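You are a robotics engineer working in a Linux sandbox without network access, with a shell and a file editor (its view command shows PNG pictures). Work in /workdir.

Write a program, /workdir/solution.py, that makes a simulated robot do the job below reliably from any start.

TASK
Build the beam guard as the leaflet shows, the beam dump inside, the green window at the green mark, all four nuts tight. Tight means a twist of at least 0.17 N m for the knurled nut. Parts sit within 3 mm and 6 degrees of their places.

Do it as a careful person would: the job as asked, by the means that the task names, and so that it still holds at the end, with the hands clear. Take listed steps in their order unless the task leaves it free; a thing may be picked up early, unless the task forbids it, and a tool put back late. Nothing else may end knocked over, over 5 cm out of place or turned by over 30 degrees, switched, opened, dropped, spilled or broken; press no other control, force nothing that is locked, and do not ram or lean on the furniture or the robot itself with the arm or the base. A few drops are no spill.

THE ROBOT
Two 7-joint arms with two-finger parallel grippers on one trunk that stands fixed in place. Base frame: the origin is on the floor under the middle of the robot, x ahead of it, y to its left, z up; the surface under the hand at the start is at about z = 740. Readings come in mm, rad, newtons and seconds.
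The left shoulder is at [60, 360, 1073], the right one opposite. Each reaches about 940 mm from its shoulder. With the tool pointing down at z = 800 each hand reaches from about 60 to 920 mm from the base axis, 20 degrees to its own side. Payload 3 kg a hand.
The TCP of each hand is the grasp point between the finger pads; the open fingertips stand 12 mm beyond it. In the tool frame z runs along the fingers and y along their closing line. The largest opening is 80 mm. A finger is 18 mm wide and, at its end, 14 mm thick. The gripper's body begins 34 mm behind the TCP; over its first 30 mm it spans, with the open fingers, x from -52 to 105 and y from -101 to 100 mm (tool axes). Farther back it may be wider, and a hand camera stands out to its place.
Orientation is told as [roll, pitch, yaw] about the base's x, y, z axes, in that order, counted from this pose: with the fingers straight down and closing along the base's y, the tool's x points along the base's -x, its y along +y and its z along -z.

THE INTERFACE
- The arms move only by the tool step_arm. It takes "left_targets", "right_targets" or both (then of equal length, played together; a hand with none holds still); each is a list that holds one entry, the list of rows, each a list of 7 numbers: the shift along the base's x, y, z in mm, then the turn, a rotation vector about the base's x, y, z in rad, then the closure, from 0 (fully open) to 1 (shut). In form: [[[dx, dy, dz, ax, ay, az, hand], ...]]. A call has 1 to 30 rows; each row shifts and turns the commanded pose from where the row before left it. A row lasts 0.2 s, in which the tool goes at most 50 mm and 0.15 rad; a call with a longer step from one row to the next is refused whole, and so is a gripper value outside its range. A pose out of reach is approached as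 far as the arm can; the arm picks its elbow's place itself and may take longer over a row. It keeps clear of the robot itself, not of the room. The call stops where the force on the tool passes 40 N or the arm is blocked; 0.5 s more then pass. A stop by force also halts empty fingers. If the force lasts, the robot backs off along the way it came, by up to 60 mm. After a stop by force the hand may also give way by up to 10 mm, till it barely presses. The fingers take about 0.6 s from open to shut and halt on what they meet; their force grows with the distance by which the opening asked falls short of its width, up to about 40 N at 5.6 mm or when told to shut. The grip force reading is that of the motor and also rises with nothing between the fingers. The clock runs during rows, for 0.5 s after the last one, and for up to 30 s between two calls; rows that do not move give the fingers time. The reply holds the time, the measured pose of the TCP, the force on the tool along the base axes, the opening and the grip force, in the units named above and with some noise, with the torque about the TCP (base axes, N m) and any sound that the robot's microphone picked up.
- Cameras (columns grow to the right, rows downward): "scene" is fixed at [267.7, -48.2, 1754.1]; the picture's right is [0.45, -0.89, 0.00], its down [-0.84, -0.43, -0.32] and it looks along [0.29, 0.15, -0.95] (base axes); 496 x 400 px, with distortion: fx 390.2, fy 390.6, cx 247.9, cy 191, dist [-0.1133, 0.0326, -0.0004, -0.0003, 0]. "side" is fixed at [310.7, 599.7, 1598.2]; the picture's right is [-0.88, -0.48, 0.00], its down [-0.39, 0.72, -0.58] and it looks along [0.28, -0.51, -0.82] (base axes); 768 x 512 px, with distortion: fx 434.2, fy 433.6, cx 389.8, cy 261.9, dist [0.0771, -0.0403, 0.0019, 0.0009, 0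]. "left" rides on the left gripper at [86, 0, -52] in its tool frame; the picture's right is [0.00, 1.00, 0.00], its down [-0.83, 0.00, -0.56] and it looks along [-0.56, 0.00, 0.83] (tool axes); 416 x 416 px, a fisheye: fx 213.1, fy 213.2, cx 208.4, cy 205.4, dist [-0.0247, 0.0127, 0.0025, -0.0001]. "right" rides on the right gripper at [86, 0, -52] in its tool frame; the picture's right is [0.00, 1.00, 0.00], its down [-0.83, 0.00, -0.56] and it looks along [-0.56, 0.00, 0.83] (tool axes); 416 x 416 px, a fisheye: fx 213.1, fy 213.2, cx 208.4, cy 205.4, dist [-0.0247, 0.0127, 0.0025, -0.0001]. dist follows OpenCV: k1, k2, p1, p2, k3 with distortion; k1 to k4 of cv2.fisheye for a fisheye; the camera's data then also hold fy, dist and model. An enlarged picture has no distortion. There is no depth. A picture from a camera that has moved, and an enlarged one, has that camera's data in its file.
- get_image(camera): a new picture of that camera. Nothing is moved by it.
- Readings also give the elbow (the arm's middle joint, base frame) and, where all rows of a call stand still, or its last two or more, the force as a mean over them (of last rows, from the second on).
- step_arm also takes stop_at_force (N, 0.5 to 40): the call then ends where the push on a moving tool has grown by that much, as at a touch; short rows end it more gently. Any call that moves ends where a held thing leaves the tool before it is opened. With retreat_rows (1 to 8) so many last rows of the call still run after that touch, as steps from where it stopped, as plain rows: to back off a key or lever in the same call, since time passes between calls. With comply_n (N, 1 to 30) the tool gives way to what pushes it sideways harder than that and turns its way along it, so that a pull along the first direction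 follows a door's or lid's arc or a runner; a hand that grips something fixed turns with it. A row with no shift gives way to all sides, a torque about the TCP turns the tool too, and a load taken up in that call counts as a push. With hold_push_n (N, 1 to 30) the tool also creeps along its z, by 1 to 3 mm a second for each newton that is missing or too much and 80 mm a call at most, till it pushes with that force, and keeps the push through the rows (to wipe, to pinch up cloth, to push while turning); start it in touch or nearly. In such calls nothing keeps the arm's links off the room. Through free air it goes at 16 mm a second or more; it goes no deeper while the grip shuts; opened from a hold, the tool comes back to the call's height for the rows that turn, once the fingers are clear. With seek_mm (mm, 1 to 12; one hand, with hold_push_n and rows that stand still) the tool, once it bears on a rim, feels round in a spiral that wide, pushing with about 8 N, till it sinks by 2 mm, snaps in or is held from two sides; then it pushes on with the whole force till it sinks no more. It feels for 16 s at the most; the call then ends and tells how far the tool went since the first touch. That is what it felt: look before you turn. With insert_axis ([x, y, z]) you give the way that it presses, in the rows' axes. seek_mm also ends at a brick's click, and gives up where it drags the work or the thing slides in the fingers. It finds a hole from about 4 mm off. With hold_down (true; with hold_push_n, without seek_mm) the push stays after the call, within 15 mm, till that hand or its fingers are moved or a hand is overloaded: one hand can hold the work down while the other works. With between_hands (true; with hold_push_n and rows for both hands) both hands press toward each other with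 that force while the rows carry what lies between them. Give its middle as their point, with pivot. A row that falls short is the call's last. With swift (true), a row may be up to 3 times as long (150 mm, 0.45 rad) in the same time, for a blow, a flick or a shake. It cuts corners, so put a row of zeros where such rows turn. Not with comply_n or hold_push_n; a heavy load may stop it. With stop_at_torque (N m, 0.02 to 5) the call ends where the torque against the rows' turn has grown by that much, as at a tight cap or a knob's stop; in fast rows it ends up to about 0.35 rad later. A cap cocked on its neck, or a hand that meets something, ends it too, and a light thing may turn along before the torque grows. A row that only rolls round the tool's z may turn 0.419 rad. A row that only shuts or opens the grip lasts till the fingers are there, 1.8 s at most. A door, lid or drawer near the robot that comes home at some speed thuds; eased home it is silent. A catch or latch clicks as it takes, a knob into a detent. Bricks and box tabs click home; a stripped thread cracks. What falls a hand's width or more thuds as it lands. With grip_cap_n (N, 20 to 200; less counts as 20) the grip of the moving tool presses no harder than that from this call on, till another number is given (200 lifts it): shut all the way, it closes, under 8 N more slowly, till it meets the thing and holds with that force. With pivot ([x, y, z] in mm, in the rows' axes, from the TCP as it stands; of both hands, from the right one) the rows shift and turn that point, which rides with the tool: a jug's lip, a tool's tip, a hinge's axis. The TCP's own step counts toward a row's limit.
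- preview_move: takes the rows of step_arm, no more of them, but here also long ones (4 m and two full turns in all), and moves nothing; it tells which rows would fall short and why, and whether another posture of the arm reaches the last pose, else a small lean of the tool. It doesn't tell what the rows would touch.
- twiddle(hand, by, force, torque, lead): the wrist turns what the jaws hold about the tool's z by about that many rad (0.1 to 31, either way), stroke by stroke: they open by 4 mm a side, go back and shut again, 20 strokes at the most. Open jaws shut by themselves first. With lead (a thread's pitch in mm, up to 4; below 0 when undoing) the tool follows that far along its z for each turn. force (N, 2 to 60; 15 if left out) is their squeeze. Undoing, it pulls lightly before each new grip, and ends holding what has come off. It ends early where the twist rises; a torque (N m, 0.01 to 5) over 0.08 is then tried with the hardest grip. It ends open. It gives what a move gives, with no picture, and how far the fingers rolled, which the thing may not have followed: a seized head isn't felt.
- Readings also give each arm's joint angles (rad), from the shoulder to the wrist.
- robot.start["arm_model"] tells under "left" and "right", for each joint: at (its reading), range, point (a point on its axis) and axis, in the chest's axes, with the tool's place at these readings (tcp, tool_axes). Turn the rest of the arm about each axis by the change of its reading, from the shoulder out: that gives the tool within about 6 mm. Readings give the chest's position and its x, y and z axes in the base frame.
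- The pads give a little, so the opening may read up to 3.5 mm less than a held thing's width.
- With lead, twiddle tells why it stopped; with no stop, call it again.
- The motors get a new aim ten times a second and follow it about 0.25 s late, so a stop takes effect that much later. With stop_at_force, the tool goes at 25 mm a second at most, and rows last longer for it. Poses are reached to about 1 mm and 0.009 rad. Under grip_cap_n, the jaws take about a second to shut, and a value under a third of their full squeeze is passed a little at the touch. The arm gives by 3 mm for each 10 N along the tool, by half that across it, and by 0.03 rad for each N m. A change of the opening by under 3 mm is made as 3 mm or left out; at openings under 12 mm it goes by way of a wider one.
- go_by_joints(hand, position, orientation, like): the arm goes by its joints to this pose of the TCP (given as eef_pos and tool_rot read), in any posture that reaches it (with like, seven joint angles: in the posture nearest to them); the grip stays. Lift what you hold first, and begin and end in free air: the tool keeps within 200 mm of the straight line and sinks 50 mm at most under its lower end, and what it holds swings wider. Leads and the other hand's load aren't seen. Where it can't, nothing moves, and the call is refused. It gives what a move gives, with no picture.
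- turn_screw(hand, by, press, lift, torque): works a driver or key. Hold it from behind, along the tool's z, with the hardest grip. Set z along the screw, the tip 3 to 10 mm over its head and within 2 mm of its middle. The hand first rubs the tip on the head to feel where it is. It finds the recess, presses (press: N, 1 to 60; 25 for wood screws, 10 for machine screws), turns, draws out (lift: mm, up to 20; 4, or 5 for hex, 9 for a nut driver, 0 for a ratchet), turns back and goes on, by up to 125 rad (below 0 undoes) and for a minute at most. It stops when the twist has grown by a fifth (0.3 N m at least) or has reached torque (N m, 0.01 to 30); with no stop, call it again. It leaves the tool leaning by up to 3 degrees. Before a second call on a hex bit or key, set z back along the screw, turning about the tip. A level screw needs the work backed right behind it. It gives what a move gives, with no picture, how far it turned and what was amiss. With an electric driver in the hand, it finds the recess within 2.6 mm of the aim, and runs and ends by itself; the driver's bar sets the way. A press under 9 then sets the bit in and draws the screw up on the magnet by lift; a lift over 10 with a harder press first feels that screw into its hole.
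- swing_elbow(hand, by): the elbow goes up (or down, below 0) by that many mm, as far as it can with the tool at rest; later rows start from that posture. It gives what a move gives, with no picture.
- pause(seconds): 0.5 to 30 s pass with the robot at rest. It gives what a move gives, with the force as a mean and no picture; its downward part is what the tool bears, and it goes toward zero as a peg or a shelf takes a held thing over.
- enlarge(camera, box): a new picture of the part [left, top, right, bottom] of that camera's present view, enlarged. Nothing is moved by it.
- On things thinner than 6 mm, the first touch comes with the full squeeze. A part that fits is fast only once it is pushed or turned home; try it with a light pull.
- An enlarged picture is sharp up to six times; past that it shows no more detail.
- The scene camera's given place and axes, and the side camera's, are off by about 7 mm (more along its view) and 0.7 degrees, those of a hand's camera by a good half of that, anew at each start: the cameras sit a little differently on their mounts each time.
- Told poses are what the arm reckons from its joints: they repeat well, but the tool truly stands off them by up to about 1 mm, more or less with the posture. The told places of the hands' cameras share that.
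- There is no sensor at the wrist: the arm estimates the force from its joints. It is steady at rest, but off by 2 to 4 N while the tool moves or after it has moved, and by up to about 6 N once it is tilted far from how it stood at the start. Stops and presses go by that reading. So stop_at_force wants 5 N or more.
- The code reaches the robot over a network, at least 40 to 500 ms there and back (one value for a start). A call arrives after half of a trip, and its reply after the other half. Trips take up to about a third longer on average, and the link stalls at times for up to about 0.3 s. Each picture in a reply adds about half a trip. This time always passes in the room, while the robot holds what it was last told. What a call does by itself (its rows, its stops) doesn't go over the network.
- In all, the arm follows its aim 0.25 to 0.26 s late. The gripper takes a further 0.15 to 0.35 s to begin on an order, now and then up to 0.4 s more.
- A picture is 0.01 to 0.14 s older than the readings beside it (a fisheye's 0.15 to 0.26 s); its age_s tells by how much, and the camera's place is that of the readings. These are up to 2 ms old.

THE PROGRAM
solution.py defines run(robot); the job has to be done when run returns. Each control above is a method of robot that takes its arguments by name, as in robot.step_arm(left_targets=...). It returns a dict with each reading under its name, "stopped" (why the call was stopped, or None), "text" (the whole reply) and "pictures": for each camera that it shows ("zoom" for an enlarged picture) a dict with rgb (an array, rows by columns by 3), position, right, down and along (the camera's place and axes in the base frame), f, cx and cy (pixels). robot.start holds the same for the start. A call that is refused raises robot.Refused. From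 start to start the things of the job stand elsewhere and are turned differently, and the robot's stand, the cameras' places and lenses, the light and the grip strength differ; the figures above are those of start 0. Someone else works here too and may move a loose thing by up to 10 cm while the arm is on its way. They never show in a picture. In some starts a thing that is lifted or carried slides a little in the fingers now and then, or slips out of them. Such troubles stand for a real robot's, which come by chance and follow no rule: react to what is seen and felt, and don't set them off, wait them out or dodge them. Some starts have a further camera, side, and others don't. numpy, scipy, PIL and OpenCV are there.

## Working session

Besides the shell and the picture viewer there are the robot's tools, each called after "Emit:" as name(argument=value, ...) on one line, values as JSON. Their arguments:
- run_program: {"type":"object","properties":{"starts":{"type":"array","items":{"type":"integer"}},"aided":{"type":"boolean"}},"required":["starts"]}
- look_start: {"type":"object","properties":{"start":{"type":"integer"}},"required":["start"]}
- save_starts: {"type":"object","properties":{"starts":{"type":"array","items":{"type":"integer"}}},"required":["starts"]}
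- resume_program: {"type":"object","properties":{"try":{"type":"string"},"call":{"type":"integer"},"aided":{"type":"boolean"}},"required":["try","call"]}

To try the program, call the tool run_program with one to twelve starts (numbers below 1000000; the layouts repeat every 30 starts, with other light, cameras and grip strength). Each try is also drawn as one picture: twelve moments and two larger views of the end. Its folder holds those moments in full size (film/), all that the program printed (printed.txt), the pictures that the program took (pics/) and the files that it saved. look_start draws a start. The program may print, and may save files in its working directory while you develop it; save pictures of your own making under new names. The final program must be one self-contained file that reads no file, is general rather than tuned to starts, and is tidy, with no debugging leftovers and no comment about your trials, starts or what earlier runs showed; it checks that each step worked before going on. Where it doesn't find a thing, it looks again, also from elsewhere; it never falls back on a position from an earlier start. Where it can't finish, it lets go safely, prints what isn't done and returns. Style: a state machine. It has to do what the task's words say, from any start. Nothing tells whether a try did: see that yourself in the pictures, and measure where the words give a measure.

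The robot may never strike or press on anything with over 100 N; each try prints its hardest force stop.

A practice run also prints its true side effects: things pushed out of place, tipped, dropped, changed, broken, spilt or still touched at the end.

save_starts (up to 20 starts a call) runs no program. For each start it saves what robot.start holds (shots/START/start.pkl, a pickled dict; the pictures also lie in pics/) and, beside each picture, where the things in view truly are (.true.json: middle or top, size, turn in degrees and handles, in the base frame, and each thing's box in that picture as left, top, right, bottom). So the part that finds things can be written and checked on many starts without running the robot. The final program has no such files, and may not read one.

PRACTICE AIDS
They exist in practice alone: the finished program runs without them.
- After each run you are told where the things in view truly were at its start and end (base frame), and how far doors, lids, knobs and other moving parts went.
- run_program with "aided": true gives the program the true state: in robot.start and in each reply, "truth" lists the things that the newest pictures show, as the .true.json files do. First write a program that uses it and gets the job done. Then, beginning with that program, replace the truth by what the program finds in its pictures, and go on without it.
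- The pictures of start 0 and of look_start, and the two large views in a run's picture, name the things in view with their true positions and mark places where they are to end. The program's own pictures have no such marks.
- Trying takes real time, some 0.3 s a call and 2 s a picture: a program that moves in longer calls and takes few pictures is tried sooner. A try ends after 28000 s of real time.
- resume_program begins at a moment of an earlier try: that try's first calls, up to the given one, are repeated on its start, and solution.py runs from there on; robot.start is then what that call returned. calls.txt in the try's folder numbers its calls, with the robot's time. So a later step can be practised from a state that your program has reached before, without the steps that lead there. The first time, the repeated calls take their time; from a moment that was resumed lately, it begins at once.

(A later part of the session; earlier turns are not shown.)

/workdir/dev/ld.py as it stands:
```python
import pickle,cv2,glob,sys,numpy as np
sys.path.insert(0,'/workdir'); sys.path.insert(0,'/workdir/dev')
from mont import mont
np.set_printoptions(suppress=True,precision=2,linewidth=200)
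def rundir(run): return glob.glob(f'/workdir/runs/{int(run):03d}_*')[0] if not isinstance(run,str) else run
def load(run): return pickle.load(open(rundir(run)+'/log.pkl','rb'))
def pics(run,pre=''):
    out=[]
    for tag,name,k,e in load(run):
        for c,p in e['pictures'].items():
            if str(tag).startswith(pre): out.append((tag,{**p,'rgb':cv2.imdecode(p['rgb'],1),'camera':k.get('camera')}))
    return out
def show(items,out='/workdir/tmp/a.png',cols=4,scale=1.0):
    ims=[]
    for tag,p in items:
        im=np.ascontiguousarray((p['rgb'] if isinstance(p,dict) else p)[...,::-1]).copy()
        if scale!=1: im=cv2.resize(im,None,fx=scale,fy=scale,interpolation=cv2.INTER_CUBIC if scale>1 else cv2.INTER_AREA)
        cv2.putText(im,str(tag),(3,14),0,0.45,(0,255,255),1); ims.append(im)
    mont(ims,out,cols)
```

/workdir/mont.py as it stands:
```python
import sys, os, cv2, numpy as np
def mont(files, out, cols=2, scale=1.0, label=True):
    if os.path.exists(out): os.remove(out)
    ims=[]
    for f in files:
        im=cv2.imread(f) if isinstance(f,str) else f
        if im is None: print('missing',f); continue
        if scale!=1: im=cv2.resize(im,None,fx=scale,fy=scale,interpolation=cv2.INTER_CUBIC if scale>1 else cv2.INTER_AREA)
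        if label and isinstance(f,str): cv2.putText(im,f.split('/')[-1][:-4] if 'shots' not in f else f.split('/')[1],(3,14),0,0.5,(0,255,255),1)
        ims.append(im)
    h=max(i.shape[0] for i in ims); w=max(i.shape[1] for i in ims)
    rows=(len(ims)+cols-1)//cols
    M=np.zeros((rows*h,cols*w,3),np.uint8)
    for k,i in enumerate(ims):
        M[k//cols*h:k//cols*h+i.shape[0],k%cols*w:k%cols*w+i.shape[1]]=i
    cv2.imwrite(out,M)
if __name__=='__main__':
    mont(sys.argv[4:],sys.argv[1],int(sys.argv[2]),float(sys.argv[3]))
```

Emit:
run_program(starts=[2,7,9,11,12,15,17,26,5,23])

```text
start 2: the program ran to its end; ended at 22 s after 31 calls; force stops 0; side effects: none; picture: runs/007_start2/film.png
truly, at the start (base frame, mm): guard base middle [546.0, 67.0, 809.0], turned -86.0 degrees; beam dump middle [596.0, 378.0, 758.0], turned 13.0 degrees; guard panel middle [617.0, -178.0, 798.0], turned -93.0 degrees; guard panel middle [491.0, -172.0, 798.0], turned -93.0 degrees; guard panel middle [575.0, -176.0, 798.0], turned -93.0 degrees; laser window middle [533.0, -174.0, 798.0], turned -93.0 degrees; slotted post middle [340.0, 47.0, 795.0], turned -19.0 degrees; slotted post middle [430.0, -171.0, 795.0], turned -29.0 degrees; slotted post middle [380.0, -51.0, 795.0], turned -3.0 degrees; slotted post middle [663.0, 276.0, 795.0], turned -102.0 degrees; guard roof middle [446.0, 297.0, 755.0], turned 91.0 degrees; knurled nut middle [426.0, 160.0, 751.0], turned -168.0 degrees; knurled nut middle [412.0, 91.0, 755.0], turned -90.0 degrees; knurled nut middle [412.0, 49.0, 755.0], turned -90.0 degrees; knurled nut middle [412.0, 7.0, 755.0], turned -90.0 degrees; panel rack middle [554.0, -175.0, 753.0], turned -93.0 degrees
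truly, at the end (base frame, mm): guard base middle [546.0, 67.0, 809.0], turned -86.0 degrees; beam dump middle [596.0, 378.0, 758.0], turned 13.0 degrees; guard panel middle [617.0, -178.0, 798.0], turned -93.0 degrees; guard panel middle [491.0, -172.0, 798.0], turned -93.0 degrees; guard panel middle [575.0, -176.0, 798.0], turned -93.0 degrees; laser window middle [533.0, -174.0, 798.0], turned -93.0 degrees; slotted post middle [340.0, 47.0, 795.0], turned -19.0 degrees; slotted post middle [430.0, -171.0, 795.0], turned -29.0 degrees; slotted post middle [380.0, -51.0, 795.0], turned -3.0 degrees; slotted post middle [663.0, 276.0, 795.0], turned -102.0 degrees; guard roof middle [446.0, 297.0, 755.0], turned 91.0 degrees; knurled nut middle [426.0, 160.0, 751.0], turned -168.0 degrees; knurled nut middle [412.0, 91.0, 755.0], turned -90.0 degrees; knurled nut middle [412.0, 49.0, 755.0], turned -90.0 degrees; knurled nut middle [412.0, 7.0, 755.0], turned -90.0 degrees; spacer sleeve middle [390.0, -520.0, 761.0], turned -90.0 degrees

start 7: the program ran to its end; ended at 23 s after 31 calls; force stops 0; side effects: none; picture: runs/007_start7/film.png
truly, at the start (base frame, mm): guard base middle [581.0, -114.0, 809.0], turned -90.0 degrees; beam dump middle [627.0, 50.0, 758.0], turned 37.0 degrees; guard panel middle [610.0, -285.0, 798.0], turned -90.0 degrees; guard panel middle [484.0, -285.0, 798.0], turned -90.0 degrees; guard panel middle [568.0, -285.0, 798.0], turned -90.0 degrees; laser window middle [526.0, -285.0, 798.0], turned -90.0 degrees; slotted post middle [396.0, -303.0, 795.0], turned 173.0 degrees; slotted post middle [431.0, -6.0, 795.0], turned 41.0 degrees; slotted post middle [454.0, -401.0, 795.0], turned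 44.0 degrees; slotted post middle [556.0, 18.0, 795.0], turned -114.0 degrees; guard roof middle [439.0, 165.0, 755.0], turned -70.0 degrees; knurled nut middle [288.0, 12.0, 747.0], turned -32.0 degrees; knurled nut middle [309.0, -46.0, 747.0], turned 165.0 degrees; knurled nut middle [370.0, -240.0, 756.0], turned 177.0 degrees; knurled nut middle [443.0, -105.0, 747.0], turned -92.0 degrees; end stop middle [517.0, -480.0, 767.0], turned 0.0 degrees
truly, at the end (base frame, mm): guard base middle [581.0, -114.0, 809.0], turned -90.0 degrees; beam dump middle [627.0, 50.0, 758.0], turned 37.0 degrees; guard panel middle [610.0, -285.0, 798.0], turned -90.0 degrees; guard panel middle [484.0, -285.0, 798.0], turned -90.0 degrees; guard panel middle [568.0, -285.0, 798.0], turned -90.0 degrees; laser window middle [526.0, -285.0, 798.0], turned -90.0 degrees; slotted post middle [396.0, -303.0, 795.0], turned 173.0 degrees; slotted post middle [431.0, -6.0, 795.0], turned 41.0 degrees; slotted post middle [454.0, -401.0, 795.0], turned 44.0 degrees; slotted post middle [556.0, 18.0, 795.0], turned -114.0 degrees; guard roof middle [439.0, 165.0, 755.0], turned -70.0 degrees; knurled nut middle [288.0, 12.0, 747.0], turned -32.0 degrees; knurled nut middle [309.0, -46.0, 747.0], turned 165.0 degrees; knurled nut middle [370.0, -240.0, 756.0], turned 177.0 degrees; knurled nut middle [443.0, -105.0, 747.0], turned -92.0 degrees; spacer sleeve middle [340.0, -630.0, 761.0], turned -90.0 degrees

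start 9: the program ran to its end; ended at 34 s after 31 calls; force stops 0; side effects: none; picture: runs/007_start9/film.png
truly, at the start (base frame, mm): guard base middle [523.0, 103.0, 809.0], turned -88.0 degrees; beam dump middle [622.0, 293.0, 758.0], turned 160.0 degrees; guard panel middle [554.0, -107.0, 798.0], turned -70.0 degrees; guard panel middle [436.0, -151.0, 798.0], turned -70.0 degrees; guard panel middle [514.0, -122.0, 798.0], turned -70.0 degrees; laser window middle [475.0, -136.0, 798.0], turned -70.0 degrees; slotted post middle [340.0, -116.0, 795.0], turned -103.0 degrees; slotted post middle [654.0, -22.0, 795.0], turned -169.0 degrees; slotted post middle [704.0, -218.0, 795.0], turned 67.0 degrees; slotted post middle [729.0, 337.0, 795.0], turned 9.0 degrees; guard roof middle [455.0, 332.0, 755.0], turned 9.0 degrees; knurled nut middle [304.0, 32.0, 747.0], turned -92.0 degrees; knurled nut middle [363.0, 133.0, 750.0], turned 3.0 degrees; knurled nut middle [390.0, 13.0, 755.0], turned 33.0 degrees; knurled nut middle [337.0, -55.0, 747.0], turned 110.0 degrees; guard leaflet middle [825.0, 45.0, 873.0], turned -93.0 degrees
truly, at the end (base frame, mm): guard base middle [523.0, 103.0, 809.0], turned -88.0 degrees; beam dump middle [622.0, 293.0, 758.0], turned 160.0 degrees; guard panel middle [554.0, -107.0, 798.0], turned -70.0 degrees; guard panel middle [436.0, -151.0, 798.0], turned -70.0 degrees; guard panel middle [514.0, -122.0, 798.0], turned -70.0 degrees; laser window middle [475.0, -136.0, 798.0], turned -70.0 degrees; slotted post middle [340.0, -116.0, 795.0], turned -103.0 degrees; slotted post middle [654.0, -22.0, 795.0], turned -169.0 degrees; slotted post middle [704.0, -218.0, 795.0], turned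 67.0 degrees; slotted post middle [729.0, 337.0, 795.0], turned 9.0 degrees; guard roof middle [455.0, 332.0, 755.0], turned 9.0 degrees; knurled nut middle [304.0, 32.0, 747.0], turned -92.0 degrees; knurled nut middle [363.0, 133.0, 750.0], turned 3.0 degrees; knurled nut middle [390.0, 13.0, 755.0], turned 33.0 degrees; knurled nut middle [337.0, -55.0, 747.0], turned 110.0 degrees; spacer sleeve middle [340.0, -520.0, 761.0], turned -90.0 degrees

start 11: the program ran to its end; ended at 33 s after 31 calls; force stops 0; side effects: none; picture: runs/007_start11/film.png
truly, at the start (base frame, mm): guard base middle [546.0, -30.0, 809.0], turned 38.0 degrees; beam dump middle [533.0, 265.0, 758.0], turned -99.0 degrees; guard panel middle [614.0, -236.0, 798.0], turned -88.0 degrees; guard panel middle [488.0, -241.0, 798.0], turned -88.0 degrees; guard panel middle [572.0, -238.0, 798.0], turned -88.0 degrees; laser window middle [530.0, -239.0, 798.0], turned -88.0 degrees; slotted post middle [385.0, -316.0, 795.0], turned 103.0 degrees; slotted post middle [413.0, -243.0, 795.0], turned 155.0 degrees; slotted post middle [278.0, -108.0, 795.0], turned -126.0 degrees; slotted post middle [536.0, 165.0, 795.0], turned -10.0 degrees; guard roof middle [370.0, 224.0, 755.0], turned 73.0 degrees; knurled nut middle [285.0, -21.0, 747.0], turned -161.0 degrees; knurled nut middle [390.0, 11.0, 755.0], turned -31.0 degrees; knurled nut middle [402.0, -57.0, 752.0], turned 91.0 degrees; knurled nut middle [342.0, -191.0, 747.0], turned -104.0 degrees; end stop middle [517.0, -430.0, 767.0], turned 0.0 degrees
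truly, at the end (base frame, mm): guard base middle [546.0, -30.0, 809.0], turned 38.0 degrees; beam dump middle [533.0, 265.0, 758.0], turned -99.0 degrees; guard panel middle [614.0, -236.0, 798.0], turned -88.0 degrees; guard panel middle [488.0, -241.0, 798.0], turned -88.0 degrees; guard panel middle [572.0, -238.0, 798.0], turned -88.0 degrees; laser window middle [530.0, -239.0, 798.0], turned -88.0 degrees; slotted post middle [385.0, -316.0, 795.0], turned 103.0 degrees; slotted post middle [413.0, -243.0, 795.0], turned 155.0 degrees; slotted post middle [278.0, -108.0, 795.0], turned -126.0 degrees; slotted post middle [536.0, 165.0, 795.0], turned -10.0 degrees; guard roof middle [370.0, 224.0, 755.0], turned 73.0 degrees; knurled nut middle [285.0, -21.0, 747.0], turned -161.0 degrees; knurled nut middle [390.0, 11.0, 755.0], turned -31.0 degrees; knurled nut middle [402.0, -57.0, 752.0], turned 91.0 degrees; knurled nut middle [342.0, -191.0, 747.0], turned -104.0 degrees; spacer sleeve middle [340.0, -580.0, 761.0], turned -90.0 degrees

start 12: the program ran to its end; ended at 33 s after 31 calls; force stops 0; side effects: none; picture: runs/007_start12/film.png
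truly, at the start (base frame, mm): guard base middle [730.0, -42.0, 809.0], turned -3.0 degrees; beam dump middle [741.0, 107.0, 758.0], turned 6.0 degrees; guard panel middle [716.0, -238.0, 798.0], turned -79.0 degrees; guard panel middle [592.0, -262.0, 798.0], turned -79.0 degrees; guard panel middle [675.0, -246.0, 798.0], turned -79.0 degrees; laser window middle [633.0, -254.0, 798.0], turned -79.0 degrees; slotted post middle [488.0, -153.0, 795.0], turned 106.0 degrees; slotted post middle [433.0, -27.0, 795.0], turned -79.0 degrees; slotted post middle [496.0, -294.0, 795.0], turned 84.0 degrees; slotted post middle [578.0, 53.0, 795.0], turned -145.0 degrees; guard roof middle [583.0, 219.0, 755.0], turned 21.0 degrees; knurled nut middle [440.0, 92.0, 747.0], turned -5.0 degrees; knurled nut middle [599.0, -13.0, 747.0], turned -77.0 degrees; knurled nut middle [437.0, -103.0, 747.0], turned -106.0 degrees; knurled nut middle [593.0, -74.0, 747.0], turned -150.0 degrees; panel rack middle [654.0, -250.0, 753.0], turned -79.0 degrees
truly, at the end (base frame, mm): guard base middle [730.0, -42.0, 809.0], turned -3.0 degrees; beam dump middle [741.0, 107.0, 758.0], turned 6.0 degrees; guard panel middle [716.0, -238.0, 798.0], turned -79.0 degrees; guard panel middle [592.0, -262.0, 798.0], turned -79.0 degrees; guard panel middle [675.0, -246.0, 798.0], turned -79.0 degrees; laser window middle [633.0, -254.0, 798.0], turned -79.0 degrees; slotted post middle [488.0, -153.0, 795.0], turned 106.0 degrees; slotted post middle [433.0, -27.0, 795.0], turned -79.0 degrees; slotted post middle [496.0, -294.0, 795.0], turned 84.0 degrees; slotted post middle [578.0, 53.0, 795.0], turned -145.0 degrees; guard roof middle [583.0, 219.0, 755.0], turned 21.0 degrees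; knurled nut middle [440.0, 92.0, 747.0], turned -5.0 degrees; knurled nut middle [599.0, -13.0, 747.0], turned -77.0 degrees; knurled nut middle [437.0, -103.0, 747.0], turned -106.0 degrees; knurled nut middle [593.0, -74.0, 747.0], turned -150.0 degrees; spacer sleeve middle [490.0, -580.0, 761.0], turned -90.0 degrees

start 15: the program ran to its end; ended at 25 s after 31 calls; force stops 0; side effects: none; picture: runs/007_start15/film.png
truly, at the start (base frame, mm): guard base middle [600.0, -58.0, 809.0], turned -90.0 degrees; beam dump middle [714.0, 128.0, 758.0], turned -81.0 degrees; guard panel middle [707.0, -245.0, 798.0], turned -92.0 degrees; guard panel middle [581.0, -240.0, 798.0], turned -92.0 degrees; guard panel middle [665.0, -243.0, 798.0], turned -92.0 degrees; laser window middle [623.0, -241.0, 798.0], turned -92.0 degrees; slotted post middle [651.0, 107.0, 795.0], turned 106.0 degrees; slotted post middle [617.0, -356.0, 795.0], turned 58.0 degrees; slotted post middle [889.0, -201.0, 795.0], turned 123.0 degrees; slotted post middle [654.0, 230.0, 795.0], turned 29.0 degrees; guard roof middle [491.0, 211.0, 755.0], turned -42.0 degrees; knurled nut middle [434.0, 39.0, 755.0], turned -167.0 degrees; knurled nut middle [381.0, 3.0, 747.0], turned 59.0 degrees; knurled nut middle [396.0, -61.0, 747.0], turned 180.0 degrees; knurled nut middle [490.0, -175.0, 747.0], turned 175.0 degrees; panel rack middle [644.0, -242.0, 753.0], turned -92.0 degrees
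truly, at the end (base frame, mm): guard base middle [600.0, -58.0, 809.0], turned -90.0 degrees; beam dump middle [714.0, 128.0, 758.0], turned -81.0 degrees; guard panel middle [707.0, -245.0, 798.0], turned -92.0 degrees; guard panel middle [581.0, -240.0, 798.0], turned -92.0 degrees; guard panel middle [665.0, -243.0, 798.0], turned -92.0 degrees; laser window middle [623.0, -241.0, 798.0], turned -92.0 degrees; slotted post middle [651.0, 107.0, 795.0], turned 106.0 degrees; slotted post middle [617.0, -356.0, 795.0], turned 58.0 degrees; slotted post middle [889.0, -201.0, 795.0], turned 123.0 degrees; slotted post middle [654.0, 230.0, 795.0], turned 29.0 degrees; guard roof middle [491.0, 211.0, 755.0], turned -42.0 degrees; knurled nut middle [434.0, 39.0, 755.0], turned -167.0 degrees; knurled nut middle [381.0, 3.0, 747.0], turned 59.0 degrees; knurled nut middle [396.0, -61.0, 747.0], turned 180.0 degrees; knurled nut middle [490.0, -175.0, 747.0], turned 175.0 degrees; spacer sleeve middle [440.0, -580.0, 761.0], turned -90.0 degrees

start 17: the program ran to its end; ended at 27 s after 31 calls; force stops 0; side effects: none; picture: runs/007_start17/film.png
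truly, at the start (base frame, mm): guard base middle [546.0, -116.0, 809.0], turned -89.0 degrees; beam dump middle [594.0, 18.0, 758.0], turned -109.0 degrees; guard panel middle [534.0, -301.0, 798.0], turned -79.0 degrees; guard panel middle [410.0, -324.0, 798.0], turned -79.0 degrees; guard panel middle [493.0, -309.0, 798.0], turned -79.0 degrees; laser window middle [452.0, -317.0, 798.0], turned -79.0 degrees; slotted post middle [300.0, -194.0, 795.0], turned -40.0 degrees; slotted post middle [588.0, -428.0, 795.0], turned 22.0 degrees; slotted post middle [661.0, -442.0, 795.0], turned -98.0 degrees; slotted post middle [587.0, 181.0, 795.0], turned 118.0 degrees; guard roof middle [462.0, 80.0, 755.0], turned -90.0 degrees; knurled nut middle [309.0, -54.0, 747.0], turned 163.0 degrees; knurled nut middle [313.0, -126.0, 747.0], turned 77.0 degrees; knurled nut middle [410.0, -158.0, 750.0], turned 55.0 degrees; knurled nut middle [347.0, -284.0, 747.0], turned 24.0 degrees; panel rack middle [472.0, -313.0, 753.0], turned -79.0 degrees
truly, at the end (base frame, mm): guard base middle [546.0, -116.0, 809.0], turned -89.0 degrees; beam dump middle [594.0, 18.0, 758.0], turned -109.0 degrees; guard panel middle [534.0, -301.0, 798.0], turned -79.0 degrees; guard panel middle [410.0, -324.0, 798.0], turned -79.0 degrees; guard panel middle [493.0, -309.0, 798.0], turned -79.0 degrees; laser window middle [452.0, -317.0, 798.0], turned -79.0 degrees; slotted post middle [300.0, -194.0, 795.0], turned -40.0 degrees; slotted post middle [588.0, -428.0, 795.0], turned 22.0 degrees; slotted post middle [661.0, -442.0, 795.0], turned -98.0 degrees; slotted post middle [587.0, 181.0, 795.0], turned 118.0 degrees; guard roof middle [462.0, 80.0, 755.0], turned -90.0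 degrees; knurled nut middle [309.0, -54.0, 747.0], turned 163.0 degrees; knurled nut middle [313.0, -126.0, 747.0], turned 77.0 degrees; knurled nut middle [410.0, -158.0, 750.0], turned 55.0 degrees; knurled nut middle [347.0, -284.0, 747.0], turned 24.0 degrees; vee block middle [463.0, -577.0, 762.0], turned 0.0 degrees

start 26: the program ran to its end; ended at 23 s after 31 calls; force stops 0; side effects: none; picture: runs/007_start26/film.png
truly, at the start (base frame, mm): guard base middle [570.0, -76.0, 809.0], turned -1.0 degrees; beam dump middle [648.0, 140.0, 758.0], turned -55.0 degrees; guard panel middle [636.0, -284.0, 798.0], turned -103.0 degrees; guard panel middle [514.0, -255.0, 798.0], turned -103.0 degrees; guard panel middle [596.0, -274.0, 798.0], turned -103.0 degrees; laser window middle [555.0, -264.0, 798.0], turned -103.0 degrees; slotted post middle [570.0, -394.0, 795.0], turned -74.0 degrees; slotted post middle [361.0, -288.0, 795.0], turned -170.0 degrees; slotted post middle [443.0, -290.0, 795.0], turned -52.0 degrees; slotted post middle [637.0, 211.0, 795.0], turned 1.0 degrees; guard roof middle [494.0, 162.0, 755.0], turned 138.0 degrees; knurled nut middle [346.0, 120.0, 747.0], turned 164.0 degrees; knurled nut middle [446.0, -69.0, 747.0], turned -22.0 degrees; knurled nut middle [344.0, -119.0, 747.0], turned 128.0 degrees; knurled nut middle [373.0, -200.0, 747.0], turned 109.0 degrees; nut board middle [412.0, -80.0, 747.0], turned -90.0 degrees
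truly, at the end (base frame, mm): guard base middle [570.0, -76.0, 809.0], turned -1.0 degrees; beam dump middle [648.0, 140.0, 758.0], turned -55.0 degrees; guard panel middle [636.0, -284.0, 798.0], turned -103.0 degrees; guard panel middle [514.0, -255.0, 798.0], turned -103.0 degrees; guard panel middle [596.0, -274.0, 798.0], turned -103.0 degrees; laser window middle [555.0, -264.0, 798.0], turned -103.0 degrees; slotted post middle [570.0, -394.0, 795.0], turned -74.0 degrees; slotted post middle [361.0, -288.0, 795.0], turned -170.0 degrees; slotted post middle [443.0, -290.0, 795.0], turned -52.0 degrees; slotted post middle [637.0, 211.0, 795.0], turned 1.0 degrees; guard roof middle [494.0, 162.0, 755.0], turned 138.0 degrees; knurled nut middle [346.0, 120.0, 747.0], turned 164.0 degrees; knurled nut middle [446.0, -69.0, 747.0], turned -22.0 degrees; knurled nut middle [344.0, -119.0, 747.0], turned 128.0 degrees; knurled nut middle [373.0, -200.0, 747.0], turned 109.0 degrees; spacer sleeve middle [390.0, -630.0, 761.0], turned -90.0 degrees

start 5: the program ran to its end; ended at 29 s after 31 calls; force stops 0; side effects: none; picture: runs/007_start5/film.png
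truly, at the start (base frame, mm): guard base middle [616.0, -64.0, 809.0], turned -93.0 degrees; beam dump middle [701.0, 108.0, 758.0], turned 129.0 degrees; guard panel middle [702.0, -280.0, 798.0], turned -102.0 degrees; guard panel middle [578.0, -254.0, 798.0], turned -102.0 degrees; guard panel middle [661.0, -272.0, 798.0], turned -102.0 degrees; laser window middle [619.0, -263.0, 798.0], turned -102.0 degrees; slotted post middle [502.0, -412.0, 795.0], turned -85.0 degrees; slotted post middle [796.0, -371.0, 795.0], turned -75.0 degrees; slotted post middle [443.0, -293.0, 795.0], turned 157.0 degrees; slotted post middle [704.0, 189.0, 795.0], turned -120.0 degrees; guard roof middle [548.0, 159.0, 755.0], turned 86.0 degrees; knurled nut middle [461.0, 20.0, 755.0], turned 107.0 degrees; knurled nut middle [381.0, -181.0, 747.0], turned 52.0 degrees; knurled nut middle [440.0, -50.0, 755.0], turned 38.0 degrees; knurled nut middle [473.0, -165.0, 747.0], turned -69.0 degrees; end stop middle [617.0, -480.0, 767.0], turned 0.0 degrees
truly, at the end (base frame, mm): guard base middle [616.0, -64.0, 809.0], turned -93.0 degrees; beam dump middle [701.0, 108.0, 758.0], turned 129.0 degrees; guard panel middle [702.0, -280.0, 798.0], turned -102.0 degrees; guard panel middle [578.0, -254.0, 798.0], turned -102.0 degrees; guard panel middle [661.0, -272.0, 798.0], turned -102.0 degrees; laser window middle [619.0, -263.0, 798.0], turned -102.0 degrees; slotted post middle [502.0, -412.0, 795.0], turned -85.0 degrees; slotted post middle [796.0, -371.0, 795.0], turned -75.0 degrees; slotted post middle [443.0, -293.0, 795.0], turned 157.0 degrees; slotted post middle [704.0, 189.0, 795.0], turned -120.0 degrees; guard roof middle [548.0, 159.0, 755.0], turned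 86.0 degrees; knurled nut middle [461.0, 20.0, 755.0], turned 107.0 degrees; knurled nut middle [381.0, -181.0, 747.0], turned 52.0 degrees; knurled nut middle [440.0, -50.0, 755.0], turned 38.0 degrees; knurled nut middle [473.0, -165.0, 747.0], turned -69.0 degrees; spacer sleeve middle [440.0, -630.0, 761.0], turned -90.0 degrees

start 23: the program ran to its end; ended at 23 s after 31 calls; force stops 0; side effects: none; picture: runs/007_start23/film.png
truly, at the start (base frame, mm): guard base middle [550.0, -6.0, 809.0], turned -86.0 degrees; beam dump middle [659.0, 149.0, 758.0], turned 80.0 degrees; guard panel middle [640.0, -242.0, 798.0], turned -83.0 degrees; guard panel middle [515.0, -256.0, 798.0], turned -83.0 degrees; guard panel middle [598.0, -246.0, 798.0], turned -83.0 degrees; laser window middle [556.0, -251.0, 798.0], turned -83.0 degrees; slotted post middle [677.0, 93.0, 795.0], turned 96.0 degrees; slotted post middle [691.0, -57.0, 795.0], turned 139.0 degrees; slotted post middle [456.0, -344.0, 795.0], turned 70.0 degrees; slotted post middle [639.0, 244.0, 795.0], turned -129.0 degrees; guard roof middle [477.0, 227.0, 755.0], turned 20.0 degrees; knurled nut middle [343.0, 17.0, 747.0], turned 86.0 degrees; knurled nut middle [412.0, -9.0, 755.0], turned -90.0 degrees; knurled nut middle [353.0, -138.0, 747.0], turned 72.0 degrees; knurled nut middle [342.0, -84.0, 747.0], turned -31.0 degrees; panel rack middle [577.0, -249.0, 753.0], turned -83.0 degrees
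truly, at the end (base frame, mm): guard base middle [550.0, -6.0, 809.0], turned -86.0 degrees; beam dump middle [659.0, 149.0, 758.0], turned 80.0 degrees; guard panel middle [640.0, -242.0, 798.0], turned -83.0 degrees; guard panel middle [515.0, -256.0, 798.0], turned -83.0 degrees; guard panel middle [598.0, -246.0, 798.0], turned -83.0 degrees; laser window middle [556.0, -251.0, 798.0], turned -83.0 degrees; slotted post middle [677.0, 93.0, 795.0], turned 96.0 degrees; slotted post middle [691.0, -57.0, 795.0], turned 139.0 degrees; slotted post middle [456.0, -344.0, 795.0], turned 70.0 degrees; slotted post middle [639.0, 244.0, 795.0], turned -129.0 degrees; guard roof middle [477.0, 227.0, 755.0], turned 20.0 degrees; knurled nut middle [343.0, 17.0, 747.0], turned 86.0 degrees; knurled nut middle [412.0, -9.0, 755.0], turned -90.0 degrees; knurled nut middle [353.0, -138.0, 747.0], turned 72.0 degrees; knurled nut middle [342.0, -84.0, 747.0], turned -31.0 degrees; spacer sleeve middle [390.0, -580.0, 761.0], turned -90.0 degrees
```

```bash
cd /workdir/dev; ls ../runs; python3 -c "
from ld import *
show(pics(glob.glob('/workdir/runs/*start15')[0],'survey'),cols=4,scale=0.8)"
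```

```text
003_start0
004_start0
005_start0
006_start0
007_start11
007_start12
007_start15
007_start17
007_start2
007_start23
007_start26
007_start5
007_start7
007_start9
```

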